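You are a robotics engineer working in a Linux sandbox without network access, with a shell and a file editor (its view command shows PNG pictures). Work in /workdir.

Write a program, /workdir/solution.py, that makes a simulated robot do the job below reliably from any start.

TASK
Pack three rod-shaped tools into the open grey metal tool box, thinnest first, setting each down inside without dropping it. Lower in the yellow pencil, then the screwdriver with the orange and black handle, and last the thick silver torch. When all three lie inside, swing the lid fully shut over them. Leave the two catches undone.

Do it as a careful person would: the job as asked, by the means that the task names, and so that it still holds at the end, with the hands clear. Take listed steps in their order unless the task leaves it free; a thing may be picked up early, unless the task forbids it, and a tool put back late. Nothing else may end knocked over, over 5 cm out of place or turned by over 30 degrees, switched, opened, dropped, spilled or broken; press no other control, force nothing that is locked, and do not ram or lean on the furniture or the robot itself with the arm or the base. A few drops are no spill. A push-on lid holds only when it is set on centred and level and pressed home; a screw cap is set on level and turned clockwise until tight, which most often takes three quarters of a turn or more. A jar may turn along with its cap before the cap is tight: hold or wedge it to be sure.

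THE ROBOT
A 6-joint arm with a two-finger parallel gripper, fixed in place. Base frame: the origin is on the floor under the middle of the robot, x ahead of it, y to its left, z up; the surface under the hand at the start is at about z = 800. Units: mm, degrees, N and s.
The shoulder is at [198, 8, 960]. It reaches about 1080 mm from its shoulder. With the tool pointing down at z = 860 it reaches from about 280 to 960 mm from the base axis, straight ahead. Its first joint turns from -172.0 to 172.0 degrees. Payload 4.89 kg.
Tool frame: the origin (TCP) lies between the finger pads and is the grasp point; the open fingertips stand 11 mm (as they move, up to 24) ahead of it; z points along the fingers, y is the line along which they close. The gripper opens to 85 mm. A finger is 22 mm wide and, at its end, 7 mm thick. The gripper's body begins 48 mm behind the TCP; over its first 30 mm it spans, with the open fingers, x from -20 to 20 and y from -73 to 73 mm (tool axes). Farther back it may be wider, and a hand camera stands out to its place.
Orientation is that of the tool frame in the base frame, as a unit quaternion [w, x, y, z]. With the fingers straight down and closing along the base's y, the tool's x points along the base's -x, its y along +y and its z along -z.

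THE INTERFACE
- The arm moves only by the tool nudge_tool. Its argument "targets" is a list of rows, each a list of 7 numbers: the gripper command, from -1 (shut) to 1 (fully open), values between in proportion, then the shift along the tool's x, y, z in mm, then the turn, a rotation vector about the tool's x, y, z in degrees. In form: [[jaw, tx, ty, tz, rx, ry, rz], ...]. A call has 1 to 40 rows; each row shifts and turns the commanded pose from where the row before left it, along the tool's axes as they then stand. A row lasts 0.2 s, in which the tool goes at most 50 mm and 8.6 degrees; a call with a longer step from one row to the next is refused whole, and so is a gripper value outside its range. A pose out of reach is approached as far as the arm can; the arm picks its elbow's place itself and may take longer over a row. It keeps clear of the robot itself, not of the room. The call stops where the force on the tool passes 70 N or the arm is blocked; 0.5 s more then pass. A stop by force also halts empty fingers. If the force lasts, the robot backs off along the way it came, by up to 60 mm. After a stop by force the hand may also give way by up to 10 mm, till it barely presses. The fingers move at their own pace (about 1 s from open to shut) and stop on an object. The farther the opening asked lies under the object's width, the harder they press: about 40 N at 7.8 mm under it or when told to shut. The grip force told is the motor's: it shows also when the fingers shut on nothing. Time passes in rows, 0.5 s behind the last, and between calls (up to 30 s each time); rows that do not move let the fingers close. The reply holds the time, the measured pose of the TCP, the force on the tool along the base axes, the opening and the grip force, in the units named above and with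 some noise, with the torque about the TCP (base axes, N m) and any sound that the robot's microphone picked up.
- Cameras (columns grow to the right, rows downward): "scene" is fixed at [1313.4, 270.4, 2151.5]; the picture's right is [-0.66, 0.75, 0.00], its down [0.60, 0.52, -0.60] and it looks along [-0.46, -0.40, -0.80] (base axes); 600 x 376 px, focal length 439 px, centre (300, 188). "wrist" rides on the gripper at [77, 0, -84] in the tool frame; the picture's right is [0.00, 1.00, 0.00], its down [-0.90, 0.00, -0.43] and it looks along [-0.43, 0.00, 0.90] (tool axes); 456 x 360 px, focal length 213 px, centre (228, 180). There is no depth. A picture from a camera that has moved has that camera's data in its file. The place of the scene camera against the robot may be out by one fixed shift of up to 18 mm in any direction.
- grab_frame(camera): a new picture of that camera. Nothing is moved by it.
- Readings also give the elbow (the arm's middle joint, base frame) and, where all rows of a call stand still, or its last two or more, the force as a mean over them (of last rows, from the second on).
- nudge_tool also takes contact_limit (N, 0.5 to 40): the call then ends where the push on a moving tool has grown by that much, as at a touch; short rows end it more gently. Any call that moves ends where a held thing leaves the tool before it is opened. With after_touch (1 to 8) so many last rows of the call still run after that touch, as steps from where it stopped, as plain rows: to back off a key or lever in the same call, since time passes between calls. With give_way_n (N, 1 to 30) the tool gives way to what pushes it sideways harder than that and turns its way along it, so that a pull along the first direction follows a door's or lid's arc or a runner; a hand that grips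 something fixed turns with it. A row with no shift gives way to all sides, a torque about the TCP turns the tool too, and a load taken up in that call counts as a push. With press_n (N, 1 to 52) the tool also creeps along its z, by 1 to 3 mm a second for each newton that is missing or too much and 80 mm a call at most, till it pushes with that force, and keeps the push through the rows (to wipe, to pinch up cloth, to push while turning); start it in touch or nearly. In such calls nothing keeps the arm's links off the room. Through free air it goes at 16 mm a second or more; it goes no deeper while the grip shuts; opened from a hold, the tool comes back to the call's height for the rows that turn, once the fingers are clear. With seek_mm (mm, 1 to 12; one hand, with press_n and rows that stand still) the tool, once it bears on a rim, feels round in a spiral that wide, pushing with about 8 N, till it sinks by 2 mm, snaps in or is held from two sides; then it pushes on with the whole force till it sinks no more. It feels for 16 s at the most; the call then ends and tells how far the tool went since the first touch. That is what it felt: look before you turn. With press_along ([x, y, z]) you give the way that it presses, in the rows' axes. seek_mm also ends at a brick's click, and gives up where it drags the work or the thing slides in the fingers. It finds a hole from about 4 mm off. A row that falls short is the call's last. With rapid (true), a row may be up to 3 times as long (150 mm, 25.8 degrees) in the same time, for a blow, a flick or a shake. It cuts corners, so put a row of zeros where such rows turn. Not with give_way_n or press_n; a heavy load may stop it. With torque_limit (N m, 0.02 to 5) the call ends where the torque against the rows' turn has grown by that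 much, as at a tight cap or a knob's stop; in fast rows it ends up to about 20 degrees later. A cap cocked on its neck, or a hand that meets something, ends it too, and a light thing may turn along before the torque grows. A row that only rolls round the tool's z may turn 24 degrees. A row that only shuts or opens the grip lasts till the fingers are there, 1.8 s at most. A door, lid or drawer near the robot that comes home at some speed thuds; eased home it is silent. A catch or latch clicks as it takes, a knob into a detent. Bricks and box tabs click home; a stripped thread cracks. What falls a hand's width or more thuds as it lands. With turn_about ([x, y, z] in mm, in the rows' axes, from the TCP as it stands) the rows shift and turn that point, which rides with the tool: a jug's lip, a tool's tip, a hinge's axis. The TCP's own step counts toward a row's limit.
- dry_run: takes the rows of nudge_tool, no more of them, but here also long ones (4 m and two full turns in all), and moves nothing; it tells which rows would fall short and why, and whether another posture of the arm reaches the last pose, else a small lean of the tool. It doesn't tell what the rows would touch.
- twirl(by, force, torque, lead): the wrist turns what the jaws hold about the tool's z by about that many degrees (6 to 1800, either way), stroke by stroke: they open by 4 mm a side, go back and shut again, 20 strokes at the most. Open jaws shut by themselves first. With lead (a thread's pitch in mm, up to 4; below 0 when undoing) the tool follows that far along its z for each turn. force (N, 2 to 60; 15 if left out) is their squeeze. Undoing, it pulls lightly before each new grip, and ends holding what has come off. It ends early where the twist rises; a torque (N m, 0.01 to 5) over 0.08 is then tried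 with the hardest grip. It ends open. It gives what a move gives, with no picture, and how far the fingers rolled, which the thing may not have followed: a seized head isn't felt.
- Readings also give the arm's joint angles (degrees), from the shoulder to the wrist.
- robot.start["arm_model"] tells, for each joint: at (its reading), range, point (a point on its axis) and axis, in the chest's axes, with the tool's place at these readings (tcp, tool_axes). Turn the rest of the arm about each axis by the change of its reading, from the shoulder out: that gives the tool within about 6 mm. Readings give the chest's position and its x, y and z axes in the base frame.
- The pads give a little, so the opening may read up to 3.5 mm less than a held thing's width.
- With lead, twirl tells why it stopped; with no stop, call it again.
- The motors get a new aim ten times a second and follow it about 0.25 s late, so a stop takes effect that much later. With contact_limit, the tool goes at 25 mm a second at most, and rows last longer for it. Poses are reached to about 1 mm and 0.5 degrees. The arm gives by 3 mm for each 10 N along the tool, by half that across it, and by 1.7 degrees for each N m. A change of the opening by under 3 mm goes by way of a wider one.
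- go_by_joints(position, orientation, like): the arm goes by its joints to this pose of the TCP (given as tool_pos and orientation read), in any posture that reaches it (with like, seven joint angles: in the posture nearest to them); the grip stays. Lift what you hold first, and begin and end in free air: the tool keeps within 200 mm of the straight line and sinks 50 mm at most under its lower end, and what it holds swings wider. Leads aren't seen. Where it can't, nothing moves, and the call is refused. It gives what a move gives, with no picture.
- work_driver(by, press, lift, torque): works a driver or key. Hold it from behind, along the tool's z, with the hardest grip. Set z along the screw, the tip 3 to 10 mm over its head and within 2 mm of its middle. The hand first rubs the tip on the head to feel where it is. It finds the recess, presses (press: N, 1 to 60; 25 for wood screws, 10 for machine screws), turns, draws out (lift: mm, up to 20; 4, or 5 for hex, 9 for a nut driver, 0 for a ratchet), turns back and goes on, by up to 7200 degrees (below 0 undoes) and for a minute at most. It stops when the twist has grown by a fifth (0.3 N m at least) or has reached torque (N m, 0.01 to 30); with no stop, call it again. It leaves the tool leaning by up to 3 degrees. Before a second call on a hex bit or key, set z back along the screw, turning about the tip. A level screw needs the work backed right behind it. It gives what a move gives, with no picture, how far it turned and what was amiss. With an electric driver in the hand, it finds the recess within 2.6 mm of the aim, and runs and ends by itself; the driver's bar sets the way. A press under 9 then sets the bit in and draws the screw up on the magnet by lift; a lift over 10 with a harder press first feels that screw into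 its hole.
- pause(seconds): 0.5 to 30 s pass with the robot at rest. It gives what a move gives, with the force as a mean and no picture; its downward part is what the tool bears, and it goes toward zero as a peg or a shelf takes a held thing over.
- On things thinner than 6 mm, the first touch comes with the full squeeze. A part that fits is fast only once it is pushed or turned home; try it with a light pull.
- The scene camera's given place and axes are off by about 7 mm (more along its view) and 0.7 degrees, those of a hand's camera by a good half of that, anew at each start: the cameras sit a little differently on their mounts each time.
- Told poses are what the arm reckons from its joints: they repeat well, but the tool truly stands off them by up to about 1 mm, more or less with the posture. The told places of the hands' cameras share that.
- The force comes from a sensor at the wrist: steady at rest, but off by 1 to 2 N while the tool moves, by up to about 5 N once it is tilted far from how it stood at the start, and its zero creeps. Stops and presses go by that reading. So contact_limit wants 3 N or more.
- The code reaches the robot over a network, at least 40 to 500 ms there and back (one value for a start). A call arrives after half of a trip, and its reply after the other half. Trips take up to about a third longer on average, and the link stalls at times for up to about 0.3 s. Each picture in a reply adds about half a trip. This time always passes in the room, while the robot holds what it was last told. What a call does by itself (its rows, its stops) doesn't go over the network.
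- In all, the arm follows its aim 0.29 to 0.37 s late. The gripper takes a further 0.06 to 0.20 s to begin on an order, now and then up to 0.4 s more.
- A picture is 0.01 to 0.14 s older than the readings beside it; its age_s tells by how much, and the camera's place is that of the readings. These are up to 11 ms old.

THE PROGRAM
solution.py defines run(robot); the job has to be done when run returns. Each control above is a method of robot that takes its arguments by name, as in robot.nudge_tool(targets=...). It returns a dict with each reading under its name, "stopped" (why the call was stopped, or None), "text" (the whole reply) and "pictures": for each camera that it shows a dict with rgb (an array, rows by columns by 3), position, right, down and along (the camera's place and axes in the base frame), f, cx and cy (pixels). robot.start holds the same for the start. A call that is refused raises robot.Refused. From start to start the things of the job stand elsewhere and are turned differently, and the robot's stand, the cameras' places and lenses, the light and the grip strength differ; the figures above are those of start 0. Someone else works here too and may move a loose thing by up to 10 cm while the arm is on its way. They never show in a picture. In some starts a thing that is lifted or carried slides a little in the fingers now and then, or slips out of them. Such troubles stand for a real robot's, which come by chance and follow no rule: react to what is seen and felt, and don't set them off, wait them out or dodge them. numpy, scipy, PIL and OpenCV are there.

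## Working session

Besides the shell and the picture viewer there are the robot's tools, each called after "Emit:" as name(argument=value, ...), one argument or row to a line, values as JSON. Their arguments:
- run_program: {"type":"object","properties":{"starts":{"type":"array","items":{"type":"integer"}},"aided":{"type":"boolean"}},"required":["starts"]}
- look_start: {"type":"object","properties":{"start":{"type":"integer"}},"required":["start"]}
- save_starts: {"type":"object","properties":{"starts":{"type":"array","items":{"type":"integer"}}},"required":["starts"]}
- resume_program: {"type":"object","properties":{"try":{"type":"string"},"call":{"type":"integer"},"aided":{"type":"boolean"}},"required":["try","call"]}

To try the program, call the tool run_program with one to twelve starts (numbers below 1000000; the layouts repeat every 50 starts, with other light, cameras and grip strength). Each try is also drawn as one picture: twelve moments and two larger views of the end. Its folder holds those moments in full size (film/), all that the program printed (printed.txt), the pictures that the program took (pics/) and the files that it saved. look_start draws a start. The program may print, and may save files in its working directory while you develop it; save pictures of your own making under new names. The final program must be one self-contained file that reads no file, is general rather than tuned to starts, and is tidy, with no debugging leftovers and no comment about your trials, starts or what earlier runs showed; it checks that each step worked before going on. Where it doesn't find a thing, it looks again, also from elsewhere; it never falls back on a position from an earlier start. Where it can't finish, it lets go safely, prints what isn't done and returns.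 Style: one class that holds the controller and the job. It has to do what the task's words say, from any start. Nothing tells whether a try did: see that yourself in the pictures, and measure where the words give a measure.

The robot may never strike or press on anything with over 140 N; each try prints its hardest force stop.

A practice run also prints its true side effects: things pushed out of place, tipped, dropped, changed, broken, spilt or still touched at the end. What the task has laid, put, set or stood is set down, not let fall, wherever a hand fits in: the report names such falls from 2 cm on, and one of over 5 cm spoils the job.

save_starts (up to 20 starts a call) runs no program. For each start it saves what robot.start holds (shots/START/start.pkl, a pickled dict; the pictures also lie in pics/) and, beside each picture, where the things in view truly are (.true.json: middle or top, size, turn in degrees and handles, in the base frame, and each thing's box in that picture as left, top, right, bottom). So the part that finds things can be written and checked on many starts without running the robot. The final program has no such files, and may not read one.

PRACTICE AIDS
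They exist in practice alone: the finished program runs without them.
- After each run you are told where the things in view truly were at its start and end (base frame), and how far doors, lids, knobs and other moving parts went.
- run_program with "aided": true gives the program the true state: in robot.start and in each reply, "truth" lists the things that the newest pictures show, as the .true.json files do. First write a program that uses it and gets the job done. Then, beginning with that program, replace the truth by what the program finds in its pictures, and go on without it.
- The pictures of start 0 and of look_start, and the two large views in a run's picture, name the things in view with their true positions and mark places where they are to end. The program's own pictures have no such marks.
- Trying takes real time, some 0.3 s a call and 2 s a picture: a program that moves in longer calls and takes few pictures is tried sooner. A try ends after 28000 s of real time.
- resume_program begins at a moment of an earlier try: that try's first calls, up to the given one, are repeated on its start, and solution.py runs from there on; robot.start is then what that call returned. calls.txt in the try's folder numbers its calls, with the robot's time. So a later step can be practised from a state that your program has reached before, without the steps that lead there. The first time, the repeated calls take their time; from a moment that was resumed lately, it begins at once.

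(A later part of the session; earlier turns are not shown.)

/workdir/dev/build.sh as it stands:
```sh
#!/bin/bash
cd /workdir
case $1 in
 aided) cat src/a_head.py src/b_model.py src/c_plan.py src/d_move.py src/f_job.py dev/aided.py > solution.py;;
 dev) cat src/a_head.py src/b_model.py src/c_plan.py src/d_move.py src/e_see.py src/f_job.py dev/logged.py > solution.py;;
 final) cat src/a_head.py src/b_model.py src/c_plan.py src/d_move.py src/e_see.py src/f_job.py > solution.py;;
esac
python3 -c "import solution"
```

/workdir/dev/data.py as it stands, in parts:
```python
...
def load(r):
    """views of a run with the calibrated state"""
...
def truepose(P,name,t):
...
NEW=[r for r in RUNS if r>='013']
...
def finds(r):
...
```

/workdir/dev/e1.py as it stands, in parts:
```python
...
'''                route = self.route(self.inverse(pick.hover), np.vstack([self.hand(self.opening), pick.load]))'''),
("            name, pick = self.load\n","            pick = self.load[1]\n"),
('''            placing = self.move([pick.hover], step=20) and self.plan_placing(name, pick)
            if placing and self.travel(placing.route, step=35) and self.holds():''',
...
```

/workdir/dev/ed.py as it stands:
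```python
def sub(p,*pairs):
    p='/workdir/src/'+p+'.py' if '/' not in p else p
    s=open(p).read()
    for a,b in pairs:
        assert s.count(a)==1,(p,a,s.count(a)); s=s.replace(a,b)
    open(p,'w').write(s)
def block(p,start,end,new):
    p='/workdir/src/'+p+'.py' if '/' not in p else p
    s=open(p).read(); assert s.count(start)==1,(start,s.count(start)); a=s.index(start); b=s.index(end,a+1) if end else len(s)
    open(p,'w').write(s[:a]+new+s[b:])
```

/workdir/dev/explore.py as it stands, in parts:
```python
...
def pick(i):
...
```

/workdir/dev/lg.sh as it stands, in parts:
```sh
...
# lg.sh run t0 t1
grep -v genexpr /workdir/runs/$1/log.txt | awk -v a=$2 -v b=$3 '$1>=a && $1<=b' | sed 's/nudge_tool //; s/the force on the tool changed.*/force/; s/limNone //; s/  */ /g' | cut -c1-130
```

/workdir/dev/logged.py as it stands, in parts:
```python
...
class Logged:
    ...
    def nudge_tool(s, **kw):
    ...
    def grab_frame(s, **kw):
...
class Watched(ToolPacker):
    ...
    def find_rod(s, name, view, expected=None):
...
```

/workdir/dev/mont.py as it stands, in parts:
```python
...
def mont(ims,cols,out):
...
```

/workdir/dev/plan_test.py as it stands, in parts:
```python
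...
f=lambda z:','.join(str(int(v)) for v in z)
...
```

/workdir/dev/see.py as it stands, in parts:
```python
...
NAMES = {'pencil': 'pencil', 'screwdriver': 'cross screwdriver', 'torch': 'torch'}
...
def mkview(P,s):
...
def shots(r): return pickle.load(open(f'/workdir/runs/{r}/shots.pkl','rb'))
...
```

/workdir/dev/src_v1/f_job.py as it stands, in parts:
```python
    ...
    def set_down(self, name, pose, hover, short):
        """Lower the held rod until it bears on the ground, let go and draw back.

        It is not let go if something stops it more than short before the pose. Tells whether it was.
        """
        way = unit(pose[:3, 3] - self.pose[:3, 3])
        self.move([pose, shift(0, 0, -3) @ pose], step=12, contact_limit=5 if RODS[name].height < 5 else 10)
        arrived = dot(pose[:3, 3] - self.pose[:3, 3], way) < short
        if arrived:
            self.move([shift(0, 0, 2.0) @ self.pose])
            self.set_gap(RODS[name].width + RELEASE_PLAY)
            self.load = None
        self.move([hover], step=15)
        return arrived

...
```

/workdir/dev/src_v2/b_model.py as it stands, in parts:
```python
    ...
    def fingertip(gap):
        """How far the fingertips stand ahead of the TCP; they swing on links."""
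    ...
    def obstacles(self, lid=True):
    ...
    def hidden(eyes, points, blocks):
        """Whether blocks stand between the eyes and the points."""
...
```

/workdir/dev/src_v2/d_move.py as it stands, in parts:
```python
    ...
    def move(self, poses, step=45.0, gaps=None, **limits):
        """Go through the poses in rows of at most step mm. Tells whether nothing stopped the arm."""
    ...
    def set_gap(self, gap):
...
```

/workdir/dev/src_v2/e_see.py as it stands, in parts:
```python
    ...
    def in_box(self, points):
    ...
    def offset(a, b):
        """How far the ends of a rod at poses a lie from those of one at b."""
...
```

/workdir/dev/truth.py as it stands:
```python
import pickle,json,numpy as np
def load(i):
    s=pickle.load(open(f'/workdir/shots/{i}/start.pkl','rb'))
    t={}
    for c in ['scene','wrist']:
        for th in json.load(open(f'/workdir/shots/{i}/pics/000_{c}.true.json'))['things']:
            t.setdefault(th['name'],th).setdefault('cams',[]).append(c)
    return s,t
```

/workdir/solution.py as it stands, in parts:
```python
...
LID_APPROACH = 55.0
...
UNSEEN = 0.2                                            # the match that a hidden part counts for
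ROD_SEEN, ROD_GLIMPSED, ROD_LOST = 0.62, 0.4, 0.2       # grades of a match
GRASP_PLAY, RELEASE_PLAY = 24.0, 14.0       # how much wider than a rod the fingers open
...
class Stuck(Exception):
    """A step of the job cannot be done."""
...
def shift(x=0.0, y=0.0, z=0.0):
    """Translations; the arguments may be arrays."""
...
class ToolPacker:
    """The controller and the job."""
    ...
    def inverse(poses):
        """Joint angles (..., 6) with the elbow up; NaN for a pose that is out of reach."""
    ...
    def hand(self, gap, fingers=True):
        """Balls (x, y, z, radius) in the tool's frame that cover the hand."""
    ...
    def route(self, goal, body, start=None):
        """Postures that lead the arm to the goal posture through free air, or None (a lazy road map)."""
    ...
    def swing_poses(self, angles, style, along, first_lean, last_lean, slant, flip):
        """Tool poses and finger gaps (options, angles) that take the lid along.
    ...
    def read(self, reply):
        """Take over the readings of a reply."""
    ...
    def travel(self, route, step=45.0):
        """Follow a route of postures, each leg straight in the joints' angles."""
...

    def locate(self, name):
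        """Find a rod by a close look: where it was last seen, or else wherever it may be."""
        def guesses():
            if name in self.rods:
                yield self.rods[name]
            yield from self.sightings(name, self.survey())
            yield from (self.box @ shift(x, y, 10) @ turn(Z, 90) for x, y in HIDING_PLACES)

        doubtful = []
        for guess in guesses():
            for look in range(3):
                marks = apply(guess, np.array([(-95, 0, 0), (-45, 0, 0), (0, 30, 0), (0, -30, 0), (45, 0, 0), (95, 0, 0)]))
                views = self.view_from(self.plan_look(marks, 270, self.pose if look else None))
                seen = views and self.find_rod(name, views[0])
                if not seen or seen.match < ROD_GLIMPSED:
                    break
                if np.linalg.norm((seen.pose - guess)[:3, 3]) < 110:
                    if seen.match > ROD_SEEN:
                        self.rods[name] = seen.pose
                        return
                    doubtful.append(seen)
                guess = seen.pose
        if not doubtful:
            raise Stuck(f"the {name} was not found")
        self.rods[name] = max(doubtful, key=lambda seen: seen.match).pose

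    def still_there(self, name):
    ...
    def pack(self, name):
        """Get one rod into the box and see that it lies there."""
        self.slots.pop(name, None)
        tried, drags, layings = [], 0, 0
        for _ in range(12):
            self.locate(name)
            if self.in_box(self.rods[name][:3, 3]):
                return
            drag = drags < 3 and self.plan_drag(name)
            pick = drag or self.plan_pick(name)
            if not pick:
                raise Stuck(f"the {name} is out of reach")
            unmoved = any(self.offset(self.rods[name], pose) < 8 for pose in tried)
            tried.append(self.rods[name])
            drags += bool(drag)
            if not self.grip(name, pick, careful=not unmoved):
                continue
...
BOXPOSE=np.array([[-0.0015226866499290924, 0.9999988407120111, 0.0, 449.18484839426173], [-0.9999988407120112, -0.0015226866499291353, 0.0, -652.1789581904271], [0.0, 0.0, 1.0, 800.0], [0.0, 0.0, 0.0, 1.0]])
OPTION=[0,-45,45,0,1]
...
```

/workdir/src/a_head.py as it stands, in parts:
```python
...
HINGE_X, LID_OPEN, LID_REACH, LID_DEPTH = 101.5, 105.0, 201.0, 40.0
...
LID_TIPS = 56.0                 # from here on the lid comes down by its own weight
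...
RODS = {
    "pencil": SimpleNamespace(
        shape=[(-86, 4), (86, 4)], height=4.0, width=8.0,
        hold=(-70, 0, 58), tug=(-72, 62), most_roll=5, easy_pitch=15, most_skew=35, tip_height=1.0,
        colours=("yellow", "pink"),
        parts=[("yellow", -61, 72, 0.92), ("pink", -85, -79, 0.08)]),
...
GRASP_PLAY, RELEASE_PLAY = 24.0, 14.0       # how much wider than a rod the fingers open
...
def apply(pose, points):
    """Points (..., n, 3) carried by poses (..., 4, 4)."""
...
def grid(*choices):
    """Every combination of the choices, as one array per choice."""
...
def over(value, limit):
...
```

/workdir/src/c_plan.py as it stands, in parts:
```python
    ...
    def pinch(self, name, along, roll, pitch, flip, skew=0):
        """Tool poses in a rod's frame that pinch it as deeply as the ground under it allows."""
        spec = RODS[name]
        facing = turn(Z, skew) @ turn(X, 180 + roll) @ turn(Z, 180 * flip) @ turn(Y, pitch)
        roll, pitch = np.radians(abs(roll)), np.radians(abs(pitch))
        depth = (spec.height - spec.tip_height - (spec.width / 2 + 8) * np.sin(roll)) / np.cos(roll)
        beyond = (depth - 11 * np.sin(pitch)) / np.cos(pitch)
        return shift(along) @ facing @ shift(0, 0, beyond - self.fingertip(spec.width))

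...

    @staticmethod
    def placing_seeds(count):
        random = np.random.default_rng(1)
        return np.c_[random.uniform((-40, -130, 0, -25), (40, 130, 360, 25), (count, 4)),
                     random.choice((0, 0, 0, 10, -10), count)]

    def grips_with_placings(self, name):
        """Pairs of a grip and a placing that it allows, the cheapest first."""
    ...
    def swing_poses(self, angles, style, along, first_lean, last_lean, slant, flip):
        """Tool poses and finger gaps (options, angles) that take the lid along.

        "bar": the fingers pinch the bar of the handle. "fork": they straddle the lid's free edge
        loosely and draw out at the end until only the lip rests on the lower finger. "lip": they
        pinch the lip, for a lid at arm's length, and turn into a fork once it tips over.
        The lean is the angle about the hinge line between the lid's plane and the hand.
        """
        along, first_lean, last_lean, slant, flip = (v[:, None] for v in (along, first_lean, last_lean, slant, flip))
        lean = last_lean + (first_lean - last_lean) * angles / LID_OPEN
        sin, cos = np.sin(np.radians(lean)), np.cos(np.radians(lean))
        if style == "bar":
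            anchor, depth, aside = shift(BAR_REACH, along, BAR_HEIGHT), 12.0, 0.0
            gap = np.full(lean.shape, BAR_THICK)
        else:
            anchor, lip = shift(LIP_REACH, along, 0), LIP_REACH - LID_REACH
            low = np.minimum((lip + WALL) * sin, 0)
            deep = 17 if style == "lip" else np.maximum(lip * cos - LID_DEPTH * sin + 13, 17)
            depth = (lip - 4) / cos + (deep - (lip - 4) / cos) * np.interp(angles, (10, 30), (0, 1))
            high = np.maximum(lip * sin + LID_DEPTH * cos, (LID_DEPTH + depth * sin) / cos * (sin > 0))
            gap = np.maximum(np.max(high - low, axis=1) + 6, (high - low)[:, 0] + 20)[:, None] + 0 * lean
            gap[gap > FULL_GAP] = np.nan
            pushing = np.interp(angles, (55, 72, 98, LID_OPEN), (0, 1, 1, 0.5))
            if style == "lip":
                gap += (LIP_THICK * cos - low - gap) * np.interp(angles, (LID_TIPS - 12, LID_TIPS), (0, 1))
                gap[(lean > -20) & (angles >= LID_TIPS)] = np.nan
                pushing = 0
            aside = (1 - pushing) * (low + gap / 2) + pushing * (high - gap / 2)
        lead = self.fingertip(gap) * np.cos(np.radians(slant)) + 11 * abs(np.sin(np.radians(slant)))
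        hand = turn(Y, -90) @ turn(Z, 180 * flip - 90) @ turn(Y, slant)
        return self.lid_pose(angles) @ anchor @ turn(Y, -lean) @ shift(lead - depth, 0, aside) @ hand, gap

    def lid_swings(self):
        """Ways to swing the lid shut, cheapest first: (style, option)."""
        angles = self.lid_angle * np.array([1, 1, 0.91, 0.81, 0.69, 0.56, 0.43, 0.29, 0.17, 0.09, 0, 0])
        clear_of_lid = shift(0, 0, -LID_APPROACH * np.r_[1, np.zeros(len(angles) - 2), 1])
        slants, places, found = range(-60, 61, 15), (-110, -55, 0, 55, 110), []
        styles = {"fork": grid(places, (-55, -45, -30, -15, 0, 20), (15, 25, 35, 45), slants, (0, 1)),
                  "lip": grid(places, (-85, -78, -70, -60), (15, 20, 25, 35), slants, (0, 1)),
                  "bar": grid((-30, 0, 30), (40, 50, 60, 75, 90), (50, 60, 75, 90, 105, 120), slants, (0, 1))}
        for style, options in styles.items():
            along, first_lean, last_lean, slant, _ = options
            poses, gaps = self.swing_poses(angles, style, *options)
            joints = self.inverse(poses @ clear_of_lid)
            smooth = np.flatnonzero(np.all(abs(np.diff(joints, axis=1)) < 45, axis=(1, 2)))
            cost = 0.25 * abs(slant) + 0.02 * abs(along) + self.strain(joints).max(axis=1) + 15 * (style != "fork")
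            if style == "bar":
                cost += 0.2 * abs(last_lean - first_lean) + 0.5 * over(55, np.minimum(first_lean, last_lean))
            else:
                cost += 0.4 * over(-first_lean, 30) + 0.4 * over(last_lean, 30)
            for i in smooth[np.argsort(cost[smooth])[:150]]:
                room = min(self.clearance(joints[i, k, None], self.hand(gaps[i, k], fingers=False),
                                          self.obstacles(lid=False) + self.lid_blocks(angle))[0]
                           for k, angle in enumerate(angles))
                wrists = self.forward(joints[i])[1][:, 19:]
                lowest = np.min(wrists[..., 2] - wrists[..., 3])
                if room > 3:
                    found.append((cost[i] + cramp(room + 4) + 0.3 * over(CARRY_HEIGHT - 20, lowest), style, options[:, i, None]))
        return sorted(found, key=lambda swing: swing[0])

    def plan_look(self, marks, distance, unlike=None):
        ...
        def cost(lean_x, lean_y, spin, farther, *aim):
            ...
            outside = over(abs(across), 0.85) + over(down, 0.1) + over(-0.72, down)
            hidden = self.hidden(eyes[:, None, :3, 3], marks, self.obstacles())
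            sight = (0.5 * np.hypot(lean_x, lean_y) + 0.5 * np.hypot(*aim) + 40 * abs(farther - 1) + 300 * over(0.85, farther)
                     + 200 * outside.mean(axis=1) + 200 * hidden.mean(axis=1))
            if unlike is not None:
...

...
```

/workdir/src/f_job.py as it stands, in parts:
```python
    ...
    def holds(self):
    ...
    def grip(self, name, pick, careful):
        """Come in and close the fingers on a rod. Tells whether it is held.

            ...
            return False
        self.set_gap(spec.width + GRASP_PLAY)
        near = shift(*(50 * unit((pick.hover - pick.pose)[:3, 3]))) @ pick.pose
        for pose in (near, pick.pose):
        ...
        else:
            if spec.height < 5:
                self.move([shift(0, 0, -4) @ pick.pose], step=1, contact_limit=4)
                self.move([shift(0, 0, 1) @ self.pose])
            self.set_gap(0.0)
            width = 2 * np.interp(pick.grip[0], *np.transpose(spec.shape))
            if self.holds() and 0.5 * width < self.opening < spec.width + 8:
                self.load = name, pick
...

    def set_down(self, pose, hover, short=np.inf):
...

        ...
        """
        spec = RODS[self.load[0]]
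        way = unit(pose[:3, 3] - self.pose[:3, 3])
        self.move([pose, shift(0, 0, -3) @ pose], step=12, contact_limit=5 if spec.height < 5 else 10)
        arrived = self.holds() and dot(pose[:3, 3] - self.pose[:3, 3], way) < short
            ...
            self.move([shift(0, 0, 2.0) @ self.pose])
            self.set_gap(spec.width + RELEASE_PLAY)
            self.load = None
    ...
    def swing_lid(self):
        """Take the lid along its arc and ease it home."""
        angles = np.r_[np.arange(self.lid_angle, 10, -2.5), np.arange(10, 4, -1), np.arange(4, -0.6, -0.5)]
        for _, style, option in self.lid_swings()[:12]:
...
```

Emit:
resume_program(
  try="016_start164",
  call=131,
  aided=true,
)

```text
start 164: the program crashed; ended at 400 s after 3 calls; force stops 0; side effects: tool box lid is still touched; picture: runs/017_start164/film.png
truly, at the start (base frame, mm): pencil middle [267.0, -335.0, 804.0], turned 58.0 degrees; tool box middle [450.0, -651.0, 866.0], turned -90.0 degrees; cross screwdriver middle [465.0, -843.0, 815.0], turned 26.0 degrees; torch middle [353.0, -155.0, 822.0], turned 126.0 degrees; tool box lid middle [450.0, -810.0, 1025.0], turned to 105.0 degrees (shut 0.0, open 105.0)
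truly, at the end (base frame, mm): pencil middle [342.0, -646.0, 807.0], turned 135.0 degrees; tool box middle [450.0, -650.0, 866.0], turned -90.0 degrees; cross screwdriver middle [492.0, -689.0, 818.0], turned -22.0 degrees; torch middle [538.0, -637.0, 825.0], turned 149.0 degrees; tool box lid middle [450.0, -808.0, 1026.0], turned to 103.5 degrees (shut 0.0, open 105.0); right tool box catch middle [340.0, -520.0, 891.0], turned to 80.0 degrees (shut 0.0, open 80.0); left tool box catch middle [560.0, -520.0, 891.0], turned to 80.0 degrees (shut 0.0, open 80.0); meter on key middle [528.0, -1020.0, 825.0], slid to -0.0 (shut 0.0, open 2.0); moisture meter middle [560.0, -1020.0, 813.0], turned -90.0 degrees; rubber stamp middle [530.0, -1110.0, 839.0], turned -82.0 degrees
truly, parts that move: tool box lid turns from 0 (shut) to 105 (open) degrees: 105 at the start, 103.5 to 105 on the way, 103.5 at the end; left tool box catch turns from 0 (shut) to 80 (open) degrees: 80 at the start, 80 to 80 on the way, 80 at the end; right tool box catch turns from 0 (shut) to 80 (open) degrees: 80 at the start, 80 to 80 on the way, 80 at the end; meter on key slides from 0 (shut) to 2 (open) mm: -0 at the start, -0 to -0 on the way, -0 at the end; gauge plunger slides from 0 (shut) to 40 (open) mm: -0 at the start, -0 to -0 on the way, -0 at the end
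Traceback (most recent call last):
  File "solution.py", line 1238, in run
    print(angles[min(a+3,len(angles)-1)],np.round(o['force']),P.opening,T['tool box lid']['now'],T['tool box']['centre'][:2])
                                                  ~^^^^^^^^^
KeyError: 'force'
```

```bash
cd /workdir; sed -i "s/np.round(o\['force'\])/np.round(robot.nudge_tool(targets=[[2*P.gap\/85-1]+[0]*6])['force'])/" solution.py dev/replay_lid.py
```

```text
(no output)
```

Emit:
resume_program(
  try="016_start164",
  call=131,
  aided=true,
)

```text
start 164: the program ran to its end; ended at 447 s after 56 calls; force stops 0; side effects: tool box lid is still touched; picture: runs/018_start164/film.png
truly, at the start (base frame, mm): pencil middle [267.0, -335.0, 804.0], turned 58.0 degrees; tool box middle [450.0, -651.0, 866.0], turned -90.0 degrees; cross screwdriver middle [465.0, -843.0, 815.0], turned 26.0 degrees; torch middle [353.0, -155.0, 822.0], turned 126.0 degrees; tool box lid middle [450.0, -810.0, 1025.0], turned to 105.0 degrees (shut 0.0, open 105.0)
truly, at the end (base frame, mm): tool box middle [450.0, -651.0, 866.0], turned -90.0 degrees; tool box lid middle [450.0, -646.0, 962.0], turned to -0.0 degrees (shut 0.0, open 105.0); right tool box catch middle [340.0, -520.0, 891.0], turned to 80.0 degrees (shut 0.0, open 80.0); left tool box catch middle [560.0, -520.0, 891.0], turned to 80.0 degrees (shut 0.0, open 80.0); wood crumb middle [554.0, -444.0, 802.0], turned 63.0 degrees; gauge plunger middle [840.0, -580.0, 962.0], slid to -0.0 (shut 0.0, open 40.0); blue-marked slat middle [615.0, -182.0, 807.0], turned -67.0 degrees
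truly, parts that move: tool box lid turns from 0 (shut) to 105 (open) degrees: 105 at the start, -0 to 105 on the way, -0 at the end; meter on key slides from 0 (shut) to 2 (open) mm: -0 at the start, -0 to -0 on the way, -0 at the end; right tool box catch turns from 0 (shut) to 80 (open) degrees: 80 at the start, 80 to 80 on the way, 80 at the end; left tool box catch turns from 0 (shut) to 80 (open) degrees: 80 at the start, 80 to 80 on the way, 80 at the end; gauge plunger slides from 0 (shut) to 40 (open) mm: -0 at the start, -0 to -0 on the way, -0 at the end
95.0 [-0. -5.  6.] 78.0 103.5 [450.0, -650.0]
85.0 [-2. -4. 13.] 79.6 93.2 [450.0, -650.0]
75.0 [-4. -1. 21.] 81.3 82.9 [450.0, -650.0]
65.0 [-5.  2. 20.] 80.8 76.5 [450.0, -650.0]
55.0 [-5.  4. 14.] 79.6 71.8 [450.0, -650.0]
45.0 [-1.  2.  2.] 80.4 52.5 [450.0, -651.0]
35.0 [ 0.  2. -0.] 78.9 34.7 [450.0, -650.0]
25.0 [ 0.  1. -3.] 76.3 25.1 [450.0, -650.0]
15.0 [ 0.  1. -2.] 76.3 15.3 [450.0, -650.0]
8.0 [-0.  2. -4.] 76.8 8.2 [450.0, -650.0]
4.0 [-0.  5. -3.] 77.2 4.3 [450.0, -650.0]
2.0 [-1.  4. -4.] 77.2 2.1 [450.0, -650.0]
0.0 [ 0.  6. -3.] 77.5 0.2 [450.0, -651.0]
-0.5 [ 1.  6. -3.] 77.5 -0.0 [450.0, -651.0]
```

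```bash
cd /workdir/dev; python3 - <<'E'
import pickle,cv2
from mont import mont
L=pickle.load(open('../runs/018_start164/lid.pkl','rb'))
print(L[0][1].shape)
mont([L[k][0] for k in (0,2,4,5,7,10)]+[L[k][1][:, :456] for k in (0,2,4,5,7,10)],6,'v.png')
E
```

```text
(376, 600, 3)
```

View /workdir/dev/v.png

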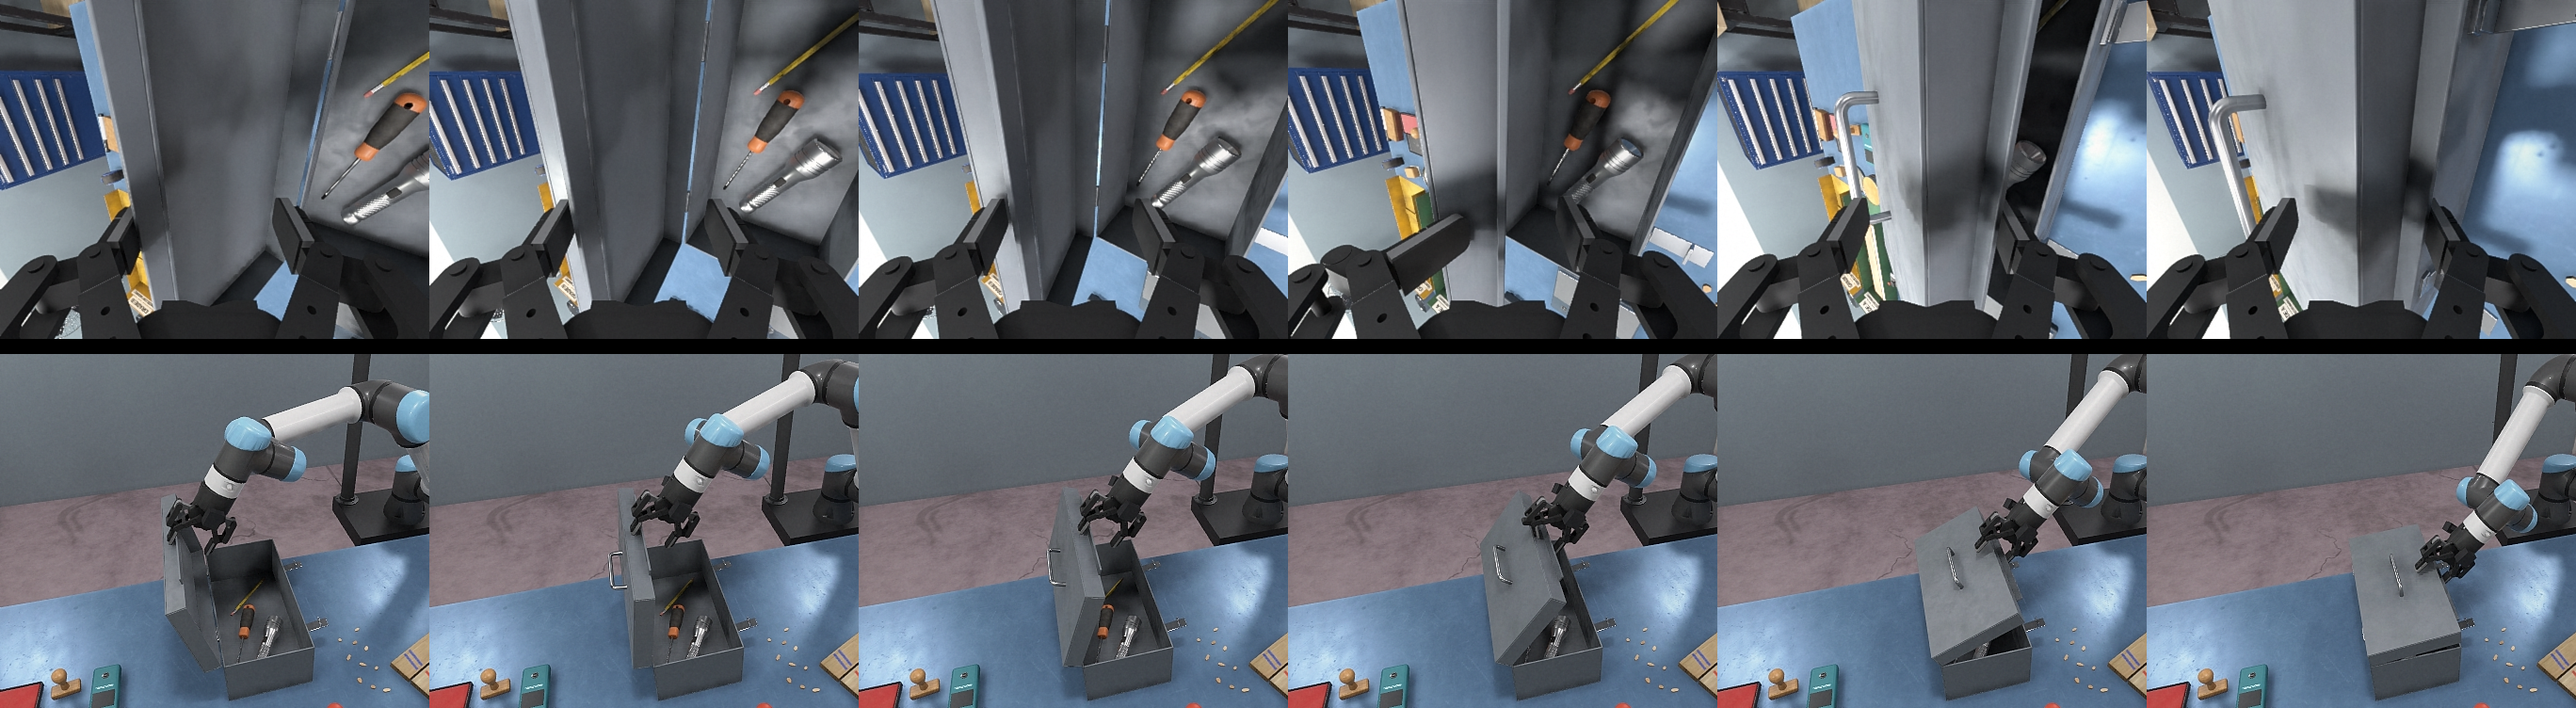

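```bash
cd /workdir; for r in 014_start111 015_start120 014_start100 014_start117 013_start6 013_start9 016_start199; do echo $r; grep -A8 "swing " runs/$r/log.txt | grep "swing\|lim25\|lim8\|thud" | grep -v "rows1 lim.*None"| sed 's/nudge_tool //; s/the force on the tool changed.*/force/; s/limNone //; s/  */ /g' | cut -c1-120; done; cat dev/lid_test.py
```

```text
014_start111
 250.2 swing bar [30. 40. 50. 30. 0.]
 273.9 #81 rows6 lim8 -> [ 406.3 197.2 1019. ] F[-0.5 1.6 -1.9] gap29.0 
 286.6 #83 rows40 lim25 -> [ 606.8 233.3 1022.4] F[ 4.3 5.2 -4.7] gap10.1 
 290.3 #84 rows13 lim25 -> [ 616.8 235.1 1009.6] F[ 0.7 6.9 -1.3] gap10.1 ['heard: thud']
 291.5 #85 rows1 lim25 -> [ 616.9 235.1 1009.5] F[0. 4.3 0.9] gap10.1 
015_start120
 355.2 swing fork [ 0. 20. 45. 30. 0.]
 371.3 #106 rows6 lim8 -> [ 477.5 107.3 1123.1] F[-1.8 3.8 1.1] gap75.2 
 385.8 #107 rows40 lim25 -> [667.9 286.1 987.2] F[ 1.1 2. -0.6] gap75.5 
 389.6 #108 rows13 lim25 -> [672.7 287.9 959. ] F[-2.1 1.3 2.1] gap75.2 ['heard: thud']
 391.2 #109 rows3 lim8 -> [672.8 288. 955. ] F[-1.9 1.4 2.6] gap75.2 
014_start100
 239.8 swing fork [ 55. -45. 45. 0. 1.]
 251.6 #88 rows6 lim8 -> [ 783.7 -605.2 1107.3] F[0.4 0.5 0.3] gap76.0 
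 266.0 #89 rows40 lim25 -> [ 605.8 -412.1 987. ] F[-0.6 1.6 -2.6] gap76.3 
 269.3 #90 rows13 lim25 -> [ 603.6 -411.8 956.7] F[0.4 1. 0.6] gap76.0 
 270.6 #91 rows3 lim8 -> [ 603.9 -410.7 952.1] F[0.2 0.6 0.9] gap76.0 
014_start117
 237.7 swing fork [ 0. -55. 45. 0. 1.]
 250.7 #81 rows6 lim8 -> [ 928.5 456.1 1107.2] F[-0.5 -1.6 -1.4] gap76.9 
 266.0 #82 rows40 lim25 -> [716.8 291.5 986.5] F[-6.6 -6. -3.6] gap78.0 
 269.5 #83 rows13 lim25 -> [716.7 292. 956. ] F[-5.9 -5.5 -4. ] gap78.0 
 271.0 #84 rows3 lim8 -> [717.9 293.8 952.6] F[-0.1 -1.5 -1.6] gap76.4 
013_start6
 236.1 swing fork [ 0. -30. 45. 0. 1.]
 250.7 #80 rows6 lim8 -> [ 698. -212.4 1110.2] F[-0.1 -0.9 0. ] gap75.9 
 265.1 #81 rows40 lim25 -> [596.5 25.8 986.2] F[-0.6 1.9 -3.4] gap76.8 
 268.6 #82 rows13 lim25 -> [594.9 27.9 956.9] F[-0.7 2. -1.8] gap76.8 
 269.6 #83 rows1 lim25 -> [595.2 26.9 955.9] F[-0.5 1.5 -1. ] gap76.8 
 271.1 #84 rows3 lim8 -> [595. 25.9 951.9] F[ 0.5 -1.1 -0.4] gap75.9 
013_start9
 244.2 swing lip [ 0. -70. 35. 0. 1.]
 255.7 #80 rows6 lim8 -> [ 972.1 -425.3 1136. ] F[ 2.7 -0.3 0.7] gap35.6 
 271.5 #82 rows40 lim25 -> [ 759. -302.1 988.2] F[ 1.5 1. -4. ] gap63.5 
 275.0 #83 rows13 lim25 -> [ 757.7 -300.1 959.6] F[-0.3 1.4 -1.5] gap63.9 
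 276.1 #84 rows1 lim25 -> [ 759.1 -300.6 957.8] F[ 2.1 -0.2 0.9] gap62.9 
 277.4 #85 rows2 lim8 -> [ 758.8 -300.4 953.5] F[ 2.7 -0.2 -0.1] gap62.9 
016_start199
 256.1 swing bar [ 0. 40. 60. 15. 1.]
 269.6 #83 rows6 lim8 -> [ 346.6 -347.2 1018.5] F[1.6 0.9 0.1] gap29.2 
 281.9 #85 rows40 lim25 -> [ 484.6 -495.2 1023. ] F[ 6.1 1.6 -5.3] gap10.0 
 285.4 #86 rows13 lim25 -> [ 491.8 -503.2 1010.6] F[ 6.1 2. -4.2] gap10.0 
 286.4 #87 rows1 lim25 -> [ 491.8 -503.1 1010.6] F[ 7.5 0.5 -2.1] gap10.0 
 287.5 #88 rows1 lim25 -> [ 491.8 -503.1 1010.6] F[7.4 3.7 0.6] gap10.0 
from plan_test import *
def one(i):
    s,t,P=world(i); t0=time.time(); sw=P.lid_swings(); out=f'{i:2d}'
    for m in ('fork','lip','bar'):
        w=next((w for w in sw if w[1]==m),None)
        out+=' || '+(('*' if w is sw[0] else '')+f'{f(w[2][:,0])} r{w[3]:.0f} z{w[4]:.0f} c{w[0]:.0f}' if w else '-')
    return out+f' {time.time()-t0:.0f}s'
from multiprocessing import Pool
for o in Pool(2).imap(one,map(int,sys.argv[1:]) if len(sys.argv)>1 else range(50)): print(o,flush=True)
```

```bash
cd /workdir/dev; cat > e3.py <<'E'
from ed import *
sub('b_model',
('''    @staticmethod
    def rod_balls(''','''    @staticmethod
    def girth(name, along):
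        """How thick a rod is for fingers that take it at a place along it."""
        return 2 * np.interp(np.add.outer(along, (-15, 0, 15)), *np.transpose(RODS[name].shape)).max(axis=-1)

    @staticmethod
    def rod_balls('''))
sub('c_plan',
('''        spec = RODS[name]
        facing =''','''        spec, girth = RODS[name], self.girth(name, along)
        facing ='''),
("(spec.width / 2 + 8) * np.sin(roll)","(girth / 2 + 8) * np.sin(roll)"),
("beyond - self.fingertip(spec.width))","beyond - self.fingertip(girth))"),
('''            hidden = self.hidden(eyes[:, None, :3, 3], marks, self.obstacles())
''','''            hidden = self.hidden(apply(eyes, 30 * np.array([X, -X, Y, -Y]))[:, :, None], marks, self.obstacles())
'''),
("200 * hidden.mean(axis=1))","200 * hidden.mean(axis=(1, 2)))"),
('''        lean = last_lean + (first_lean - last_lean) * angles / LID_OPEN
''','''        lean = last_lean + (first_lean - last_lean) * angles / LID_OPEN
        if style == "lip":
            lean = np.minimum(lean, np.interp(angles, (0, LID_TIPS), (55, -25)))
'''),
("lip * cos - LID_DEPTH * sin + 13, 17)","lip * cos - LID_DEPTH * sin + 18, 17)"),
("                gap[(lean > -20) & (angles >= LID_TIPS)] = np.nan\n",""),
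("grid(places, (-55, -45, -30, -15, 0, 20), (15,","grid(places, (-30, -15, 0, 20), (15,"),
("grid(places, (-85, -78, -70, -60), (15, 20, 25, 35)","grid(places, (-85, -78, -70, -60, -50), (15, 20, 25, 35)"),
("0.4 * over(-first_lean, 30) + 0.4","0.3 * over(-first_lean, 15) + 0.4"),
)
sub('f_job',
('''        spec = RODS[name]
        self.set_gap(min(self.gap, spec.width + GRASP_PLAY))''','''        girth = self.girth(name, pick.grip[0])
        self.set_gap(min(self.gap, girth + GRASP_PLAY))'''),
('''        self.set_gap(spec.width + GRASP_PLAY)
        near''','''        self.set_gap(girth + GRASP_PLAY)
        near'''),
("            if spec.height < 5:\n","            if RODS[name].height < 5:\n"),
('''            width = 2 * np.interp(pick.grip[0], *np.transpose(spec.shape))
            if self.holds() and 0.5 * width < self.opening < spec.width + 8:''','''            if self.holds() and 0.5 * girth < self.opening < RODS[name].width + 8:'''),
("            self.set_gap(spec.width + GRASP_PLAY)\n        self.move([pick.hover]","            self.set_gap(girth + GRASP_PLAY)\n        self.move([pick.hover]"),
("        spec = RODS[self.load[0]]\n","        name, pick = self.load\n"),
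("5 if spec.height < 5 else 10","5 if RODS[name].height < 5 else 10"),
("self.set_gap(spec.width + RELEASE_PLAY)","self.set_gap(self.girth(name, pick.grip[0]) + RELEASE_PLAY)"),
("np.arange(self.lid_angle, 10, -2.5), np.arange(10, 4, -1), np.arange(4, -0.6, -0.5)]","np.arange(self.lid_angle, 12, -2.5), np.arange(12, 8, -1), np.arange(8, -0.6, -0.4)]"),
)
sub('/workdir/dev/lid_test.py',("f'{f(w[2][:,0])} r{w[3]:.0f} z{w[4]:.0f} c{w[0]:.0f}'","f'{f(w[2][:,0])} c{w[0]:.0f}'"))
E
python3 e3.py && ./build.sh dev && OMP_NUM_THREADS=1 python3 lid_test.py
```

```text
 0 || - || *0,-50,35,0,0 c55 || - 2s
 1 || *0,-30,35,0,0 c8 || 0,-50,35,0,0 c29 || - 4s
 2 || *0,0,45,30,1 c14 || 0,-50,35,45,1 c54 || 30,40,60,0,1 c29 5s
 3 || - || - || *30,40,75,0,1 c41 2s
 4 || *55,-15,35,0,1 c4 || 0,-50,35,0,1 c28 || 30,50,60,30,0 c29 6s
 5 || *-55,0,45,-15,0 c11 || 0,-50,35,-30,0 c39 || 0,40,60,0,0 c27 5s
 6 || *0,0,45,0,1 c6 || 0,-50,35,15,1 c34 || 0,50,60,30,0 c27 6s
 7 || *0,-15,35,0,1 c2 || 0,-50,35,0,1 c29 || 0,50,50,-15,1 c21 6s
 8 || - || - || *30,40,75,0,0 c37 2s
 9 || - || *0,-70,35,0,1 c61 || - 2s
10 || *0,-15,35,0,1 c3 || 0,-50,35,0,1 c29 || 30,50,50,15,0 c22 6s
11 || -110,-15,45,-60,0 c63 || - || *30,40,50,-30,1 c42 5s
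12 || *55,-30,45,-15,1 c35 || 0,-50,35,-15,0 c53 || - 4s
13 || *110,-30,45,0,1 c16 || 55,-50,35,0,1 c32 || 30,50,75,45,0 c51 5s
14 || *55,-30,45,-15,1 c35 || 0,-50,35,-15,0 c53 || - 4s
15 || *-55,20,35,15,1 c7 || -55,-50,35,-15,0 c33 || 0,40,50,0,0 c25 5s
16 || - || *-55,-70,35,0,1 c61 || - 2s
17 || - || *0,-50,35,0,1 c53 || - 2s
18 || *-55,20,35,-15,0 c7 || -55,-50,35,-15,0 c33 || -30,50,50,0,0 c27 5s
19 || *0,0,35,0,0 c2 || 0,-50,35,0,0 c28 || -30,50,50,-15,0 c28 5s
20 || *0,20,45,30,0 c14 || 0,-50,35,45,0 c54 || 30,50,50,30,1 c26 5s
21 || *0,0,45,30,1 c14 || -55,-50,35,30,1 c41 || 0,40,60,0,0 c27 5s
22 || *-55,-15,45,15,1 c11 || 0,-50,35,30,1 c39 || -30,40,60,0,0 c28 6s
23 || *0,20,35,-15,0 c6 || 0,-50,35,-15,0 c31 || 0,40,50,0,0 c25 6s
24 || *-55,-30,35,15,0 c13 || 0,-50,35,15,0 c33 || - 4s
25 || - || *-55,-78,35,0,1 c63 || - 2s
26 || *55,-15,45,-15,1 c15 || 55,-50,35,0,1 c29 || 0,50,75,-45,1 c52 5s
27 || *0,-15,35,0,0 c2 || 0,-50,35,0,0 c28 || 0,50,50,15,0 c23 6s
28 || *0,20,35,30,1 c13 || 0,-50,35,-30,0 c40 || 0,40,75,0,0 c30 6s
29 || *110,-15,45,0,1 c11 || 0,-50,35,0,1 c35 || 30,50,75,45,0 c46 5s
30 || *0,-15,35,0,0 c2 || 0,-50,35,0,0 c28 || -30,50,50,0,0 c22 5s
31 || *55,-30,35,0,1 c8 || 0,-50,35,0,1 c29 || 30,40,50,30,0 c37 5s
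32 || *0,-15,35,0,0 c2 || 0,-50,35,0,0 c28 || -30,50,50,0,0 c21 6s
33 || *55,-15,35,0,1 c6 || 0,-50,35,0,1 c28 || 30,50,50,-30,1 c33 6s
34 || *55,-30,45,0,1 c28 || 0,-50,35,0,1 c55 || - 4s
35 || *0,-30,45,0,1 c27 || 0,-50,35,0,1 c55 || - 4s
36 || *-110,-30,45,-15,0 c41 || -55,-50,35,15,0 c42 || - 3s
37 || - || *-55,-70,35,0,0 c58 || - 2s
38 || - || - || *-30,40,60,15,1 c35 3s
39 || *110,-30,45,0,1 c15 || 55,-50,35,0,1 c31 || 30,50,75,-45,1 c51 5s
40 || *0,20,35,0,0 c2 || 0,-50,35,0,0 c28 || 0,50,50,0,0 c23 6s
41 || *0,0,35,0,0 c2 || 0,-50,35,0,0 c28 || 0,50,50,0,0 c23 6s
42 || *0,0,35,0,1 c2 || 0,-50,35,0,1 c29 || 0,50,50,-15,1 c21 6s
43 || *0,-15,35,0,0 c2 || 0,-50,35,0,0 c28 || 0,50,50,0,0 c22 6s
44 || *110,-30,45,15,0 c19 || 55,-50,35,-15,1 c47 || - 4s
45 || - || *-55,-60,35,0,1 c56 || - 2s
46 || *110,-15,45,0,1 c11 || 0,-50,35,0,1 c35 || 30,50,75,-45,1 c46 5s
47 || *0,-15,35,0,1 c2 || 0,-50,35,0,1 c28 || 0,50,60,-30,1 c27 5s
48 || *0,-15,35,0,0 c2 || 0,-50,35,0,0 c28 || 0,50,50,0,0 c21 5s
49 || - || - || *0,40,60,15,1 c36 2s
```

```bash
cd /workdir/dev; cat > inbox_eval.py <<'E'
from data import *
from multiprocessing import Pool
def job(r):
    F=finds(r); out=[]; D=load(r); done=set()
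    boxk=[k for k,s,P in D if s['tag'].startswith('view_from') and s['tool'][2,3]>1150 and k not in [f[1] for f in F if f[2]=='locate'] and abs(s['joints'][1]+8)>0.5]
    for name,k,who in F:
        if who!='pack' or name in done: continue
        _,s,P=D[k]; t=s['truth'].get(NAMES[name])
        if not t or not P.in_box(np.array(t['centre'])): continue
        done.add(name); ex=s['rods'][name]; P.rods=dict(s['rods']); T=truepose(P,name,t)
        res=[]
        for ks in ([k,k+1],[j for j in boxk if j<k][-2:]):
            fs=[P.find_rod(name,mkview(P,D[j][1]),ex) for j in ks if j<len(D)]
            res.append([(round(float(f.match),2),int(P.offset(f.pose,ex)),int(P.offset(f.pose,T))) for f in fs])
        out.append((name,r[4:],int(P.offset(ex,T)),*res))
    return out
if __name__=='__main__':
    R=sum(Pool(2).map(job,[r for r in NEW if r<'017' or r>'019'],1),[]); pickle.dump(R,open('inbox.pkl','wb'))
    for n in NAMES:
        A=[x for x in R if x[0]==n]
        best=lambda L:max([m for m,o,e in L if o<200]+[0])
        a=np.array([best(x[3]) for x in A]); b=np.array([best(x[4]) for x in A])
        print(n,len(A),'after',np.percentile(a,[0,10,50,90]).round(2),'before',np.percentile(b,[50,90,100]).round(2),'planned-true',np.percentile([x[2] for x in A],[50,90,100]))
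        for i in np.argsort(a)[:3]: print('   ',A[i][1:])
E
OMP_NUM_THREADS=1 python3 inbox_eval.py
```

```text
pencil 32 after [0.37 0.66 0.75 0.82] before [0.   0.23 0.23] planned-true [  2.5  40.7 160. ]
    ('start120', 29, [(0.37, 29, 3), (0.33, 29, 2)], [(0.59, 462, 459), (0.42, 462, 460)])
    ('start113', 2, [(0.56, 1, 1), (0.63, 2, 2)], [(0.42, 443, 440), (0.52, 447, 445)])
    ('start115', 3, [(0.64, 2, 1), (0.53, 1, 2)], [(0.21, 51, 49), (0.23, 604, 607)])
screwdriver 28 after [0.57 0.67 0.77 0.81] before [0.   0.28 0.34] planned-true [ 4.5 32.2 38. ]
    ('start108', 35, [(0.57, 36, 6), (0.57, 35, 7)], [(0.88, 497, 494), (0.87, 497, 494)])
    ('start143', 2, [(0.59, 2, 3), (0.57, 3, 4)], [(0.25, 957, 956), (0.87, 493, 493)])
    ('start158', 38, [(0.64, 38, 3), (0.66, 38, 2)], [(0.88, 496, 484), (0.86, 495, 484)])
torch 27 after [0.36 0.49 0.57 0.69] before [0.   0.37 0.44] planned-true [  3.   31.6 168. ]
    ('start208', 57, [(0.36, 53, 14), (0.42, 518, 497)], [(0.35, 57, 83), (0.41, 362, 323)])
    ('start120', 5, [(0.48, 7, 8), (0.45, 7, 7)], [(0.44, 167, 172), (0.45, 571, 570)])
    ('start105', 3, [(0.46, 11, 10), (0.49, 12, 11)], [(0.44, 542, 543), (0.4, 154, 152)])
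```

```bash
cd /workdir/dev; cat > e4.py <<'E'
from ed import *
sub('f_job',
('''    def locate(self, name):
        """Find a rod by a close look: where it was last seen, or else wherever it may be."""''',
'''    def locate(self, name, laid):
        """Find a rod by a close look: where it was last seen, or else wherever it may be.

        A rod that was felt to be laid in the box counts as lying there unless it is clearly seen elsewhere.
        """'''),
('''        if not doubtful:
            raise Stuck(f"the {name} was not found")
        self.rods[name] = max(doubtful, key=lambda seen: seen.match).pose
''','''        if not laid:
            if not doubtful:
                raise Stuck(f"the {name} was not found")
            self.rods[name] = max(doubtful, key=lambda seen: seen.match).pose
'''),
("                    doubtful.append(seen)\n","                    doubtful += [seen] * (seen.match > ROD_LIKELY)\n"),
("0.5 * girth < self.opening","0.85 * girth - 3.5 < self.opening"),
("        tried, drags, layings = [], 0, 0\n","        tried, drags, layings, laid = [], 0, 0, False\n"),
('''            self.locate(name)
            if self.in_box(self.rods[name][:3, 3]):
                return
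''','''            self.locate(name, laid)
            if self.in_box(self.rods[name][:3, 3]):
                return
            laid = False
'''),
)
sub('f_job',("                    doubtful += [seen] * (seen.match > ROD_LIKELY)\n","                    if seen.match > ROD_LIKELY:\n                        doubtful.append(seen)\n"))
sub('a_head',("ROD_SEEN, ROD_GLIMPSED, ROD_LOST = 0.62, 0.4, 0.2       # grades of a match","ROD_SEEN, ROD_LIKELY, ROD_GLIMPSED, ROD_LOST = 0.62, 0.48, 0.4, 0.2     # grades of a match"))
E
python3 e4.py; cat > replay_lid.py <<'E'

import pickle
def run(robot):
    P=ToolPacker(robot); P.box=BOXPOSE; style=STYLE
    angles=np.r_[np.arange(105,12,-2.5),np.arange(12,8,-1),np.arange(8,-0.6,-0.4)]
    poses,gaps=(v[0] for v in P.swing_poses(angles,style,*np.array(OPTION,float)[:,None]))
    wide = gaps[0] if style == "fork" else gaps[0] + 20
    P.travel(P.route(P.inverse(poses[0] @ shift(0, 0, -LID_APPROACH)), P.hand(85.)))
    P.set_gap(wide); P.move([poses[0]], step=10, contact_limit=8)
    if style!='fork':
        gaps = gaps - 5 * (np.ones_like(gaps) if style == "bar" else angles >= LID_TIPS); P.set_gap(gaps[0])
    out=[]
    for a in range(1,len(poses),5):
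        P.move(poses[a:a+5],gaps=gaps[a:a+5],contact_limit=25)
        o=robot.grab_frame(camera='wrist'); T={t['name']:t for t in o['truth']}; r=robot.nudge_tool(targets=[[2*P.gap/85-1]+[0]*6])
        print(round(angles[min(a+4,len(angles)-1)],1),np.round(r['force']),round(P.gap),P.opening,T['tool box lid']['now'],T['tool box']['centre'][:2])
        out.append(o['pictures']['wrist']['rgb'])
    pickle.dump(out,open('lid.pkl','wb'))
E
cat > mk_replay.py <<'E'
import pickle,sys
S=pickle.load(open(f'/workdir/runs/{sys.argv[1]}/shots.pkl','rb')); b=S[-3]['box']
src=''.join(open(f'/workdir/src/{n}.py').read() for n in ['a_head','b_model','c_plan','d_move','e_see','f_job'])
open('/workdir/solution.py','w').write(src+f'\nBOXPOSE=np.array({b.tolist()})\nSTYLE="{sys.argv[2]}"\nOPTION=[{sys.argv[3]}]\n'+open('/workdir/dev/replay_lid.py').read())
E
python3 mk_replay.py 016_start164 fork 55,-30,45,-15,1
```

```text
(no output)
```

Emit:
resume_program(
  try="016_start164",
  call=128,
  aided=true,
)

```text
start 164: the program ran to its end; ended at 436 s after 42 calls; force stops 0; side effects: tool box lid is still touched; picture: runs/019_start164/film.png
truly, at the start (base frame, mm): pencil middle [267.0, -335.0, 804.0], turned 58.0 degrees; tool box middle [450.0, -651.0, 866.0], turned -90.0 degrees; cross screwdriver middle [465.0, -843.0, 815.0], turned 26.0 degrees; torch middle [353.0, -155.0, 822.0], turned 126.0 degrees; tool box lid middle [450.0, -810.0, 1025.0], turned to 105.0 degrees (shut 0.0, open 105.0)
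truly, at the end (base frame, mm): tool box middle [450.0, -651.0, 866.0], turned -90.0 degrees; tool box lid middle [450.0, -646.0, 962.0], turned to -0.0 degrees (shut 0.0, open 105.0); right tool box catch middle [340.0, -520.0, 891.0], turned to 80.0 degrees (shut 0.0, open 80.0); left tool box catch middle [560.0, -520.0, 891.0], turned to 80.0 degrees (shut 0.0, open 80.0); wood crumb middle [677.0, -441.0, 802.0], turned 5.0 degrees; wood crumb middle [701.0, -417.0, 802.0], turned 55.0 degrees; gauge plunger middle [840.0, -580.0, 962.0], slid to -0.0 (shut 0.0, open 40.0)
truly, parts that move: tool box lid turns from 0 (shut) to 105 (open) degrees: 105 at the start, -0 to 105 on the way, -0 at the end; left tool box catch turns from 0 (shut) to 80 (open) degrees: 80 at the start, 80 to 80 on the way, 80 at the end; right tool box catch turns from 0 (shut) to 80 (open) degrees: 80 at the start, 80 to 80 on the way, 80 at the end; meter on key slides from 0 (shut) to 2 (open) mm: -0 at the start, -0 to -0 on the way, -0 at the end; gauge plunger slides from 0 (shut) to 40 (open) mm: -0 at the start, -0 to -0 on the way, -0 at the end
92.5 [-0. -1.  0.] 76 76.8 93.0 [450.0, -650.0]
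80.0 [ 0. -0.  0.] 76 76.3 80.4 [450.0, -650.0]
67.5 [ 0.  1. -0.] 76 76.3 61.1 [450.0, -650.0]
55.0 [0. 1. 0.] 76 76.3 54.8 [450.0, -650.0]
42.5 [ 0.  2. -1.] 76 76.8 42.2 [450.0, -650.0]
30.0 [-1.  2. -2.] 76 76.8 30.0 [450.0, -650.0]
17.5 [ 0.  2. -3.] 76 76.8 17.7 [450.0, -650.0]
10.0 [-0.  3. -3.] 76 76.8 10.0 [450.0, -650.0]
6.8 [-0.  3. -2.] 76 77.2 7.1 [450.0, -650.0]
4.8 [-0.  4. -3.] 76 77.5 4.9 [450.0, -651.0]
2.8 [-0.  6. -3.] 76 77.5 2.9 [450.0, -651.0]
0.8 [-1.  6. -3.] 76 78.0 0.8 [450.0, -651.0]
-0.4 [-0.  6. -2.] 76 78.0 -0.0 [450.0, -651.0]
```

```bash
cd /workdir/dev; python3 mk_replay.py 016_start164 lip 0,-50,35,-15,0
```

```text
(no output)
```

Emit:
resume_program(
  try="016_start164",
  call=128,
  aided=true,
)

```text
start 164: the program ran to its end; ended at 441 s after 43 calls; force stops 0; side effects: tool box lid is still touched; picture: runs/020_start164/film.png
truly, at the start (base frame, mm): pencil middle [267.0, -335.0, 804.0], turned 58.0 degrees; tool box middle [450.0, -651.0, 866.0], turned -90.0 degrees; cross screwdriver middle [465.0, -843.0, 815.0], turned 26.0 degrees; torch middle [353.0, -155.0, 822.0], turned 126.0 degrees; tool box lid middle [450.0, -810.0, 1025.0], turned to 105.0 degrees (shut 0.0, open 105.0)
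truly, at the end (base frame, mm): tool box middle [450.0, -651.0, 866.0], turned -90.0 degrees; tool box lid middle [450.0, -646.0, 962.0], turned to -0.0 degrees (shut 0.0, open 105.0); right tool box catch middle [340.0, -520.0, 891.0], turned to 80.0 degrees (shut 0.0, open 80.0); left tool box catch middle [560.0, -520.0, 891.0], turned to 80.0 degrees (shut 0.0, open 80.0); gauge plunger middle [840.0, -580.0, 962.0], slid to -0.0 (shut 0.0, open 40.0); blue-marked slat middle [615.0, -182.0, 807.0], turned -67.0 degrees
truly, parts that move: tool box lid turns from 0 (shut) to 105 (open) degrees: 105 at the start, -0 to 105 on the way, -0 at the end; right tool box catch turns from 0 (shut) to 80 (open) degrees: 80 at the start, 80 to 80 on the way, 80 at the end; left tool box catch turns from 0 (shut) to 80 (open) degrees: 80 at the start, 80 to 80 on the way, 80 at the end; meter on key slides from 0 (shut) to 2 (open) mm: -0 at the start, -0 to -0 on the way, -0 at the end; gauge plunger slides from 0 (shut) to 40 (open) mm: -0 at the start, -0 to -0 on the way, -0 at the end
92.5 [ 2. -1.  1.] 8 14.5 92.1 [450.0, -650.0]
80.0 [-1. -2. -0.] 7 12.1 79.9 [450.0, -650.0]
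67.5 [-1.  1.  2.] 6 10.9 67.4 [450.0, -650.0]
55.0 [0. 1. 2.] 15 14.8 55.2 [450.0, -651.0]
42.5 [ 0.  0. -2.] 63 63.2 42.3 [450.0, -651.0]
30.0 [-0.  1. -2.] 63 63.2 29.9 [450.0, -651.0]
17.5 [ 0. -0. -3.] 63 63.2 17.5 [450.0, -651.0]
10.0 [ 0.  0. -3.] 63 63.2 10.1 [450.0, -651.0]
6.8 [ 1.  2. -3.] 63 63.6 6.9 [450.0, -651.0]
4.8 [ 1.  2. -3.] 63 63.9 4.9 [450.0, -651.0]
2.8 [ 1.  4. -3.] 63 63.9 2.8 [450.0, -651.0]
0.8 [ 1.  3. -3.] 63 63.9 0.9 [450.0, -651.0]
-0.4 [ 1.  2. -2.] 63 63.6 -0.0 [450.0, -651.0]
```

```bash
cd /workdir/dev; cat > e5.py <<'E'
from ed import *
sub('c_plan',
("            depth = (lip - 4) / cos + (deep - (lip - 4) / cos) * np.interp(angles, (10, 30), (0, 1))\n",
 "            shallow = (lip - 4) / np.cos(np.radians(last_lean))\n            depth = shallow + (deep - shallow) * np.interp(angles, (0, 35), (0, 1))\n"))
E
python3 e5.py; ./build.sh dev; OMP_NUM_THREADS=1 python3 plan_test.py 12 14 4 17 37
```

```text
12 | -16,0,0> | DRAG(84,15,59,1,2 by 34,-245) -40,0,29> | -19,0,0> 19s
14 | 0,0,0> | DRAG(-78,-30,-40,1,0 by 34,-104) -69,-18,19> | -20,0,0> 31s
 4 | 3,0,-14> | -21,0,-19> | -20,0,0> 19s
17 | -25,0,0> | -48,23,0> | -20,0,0> 17s
37 | 0,0,0> | -47,-23,18> | -19,0,0> 16s
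```

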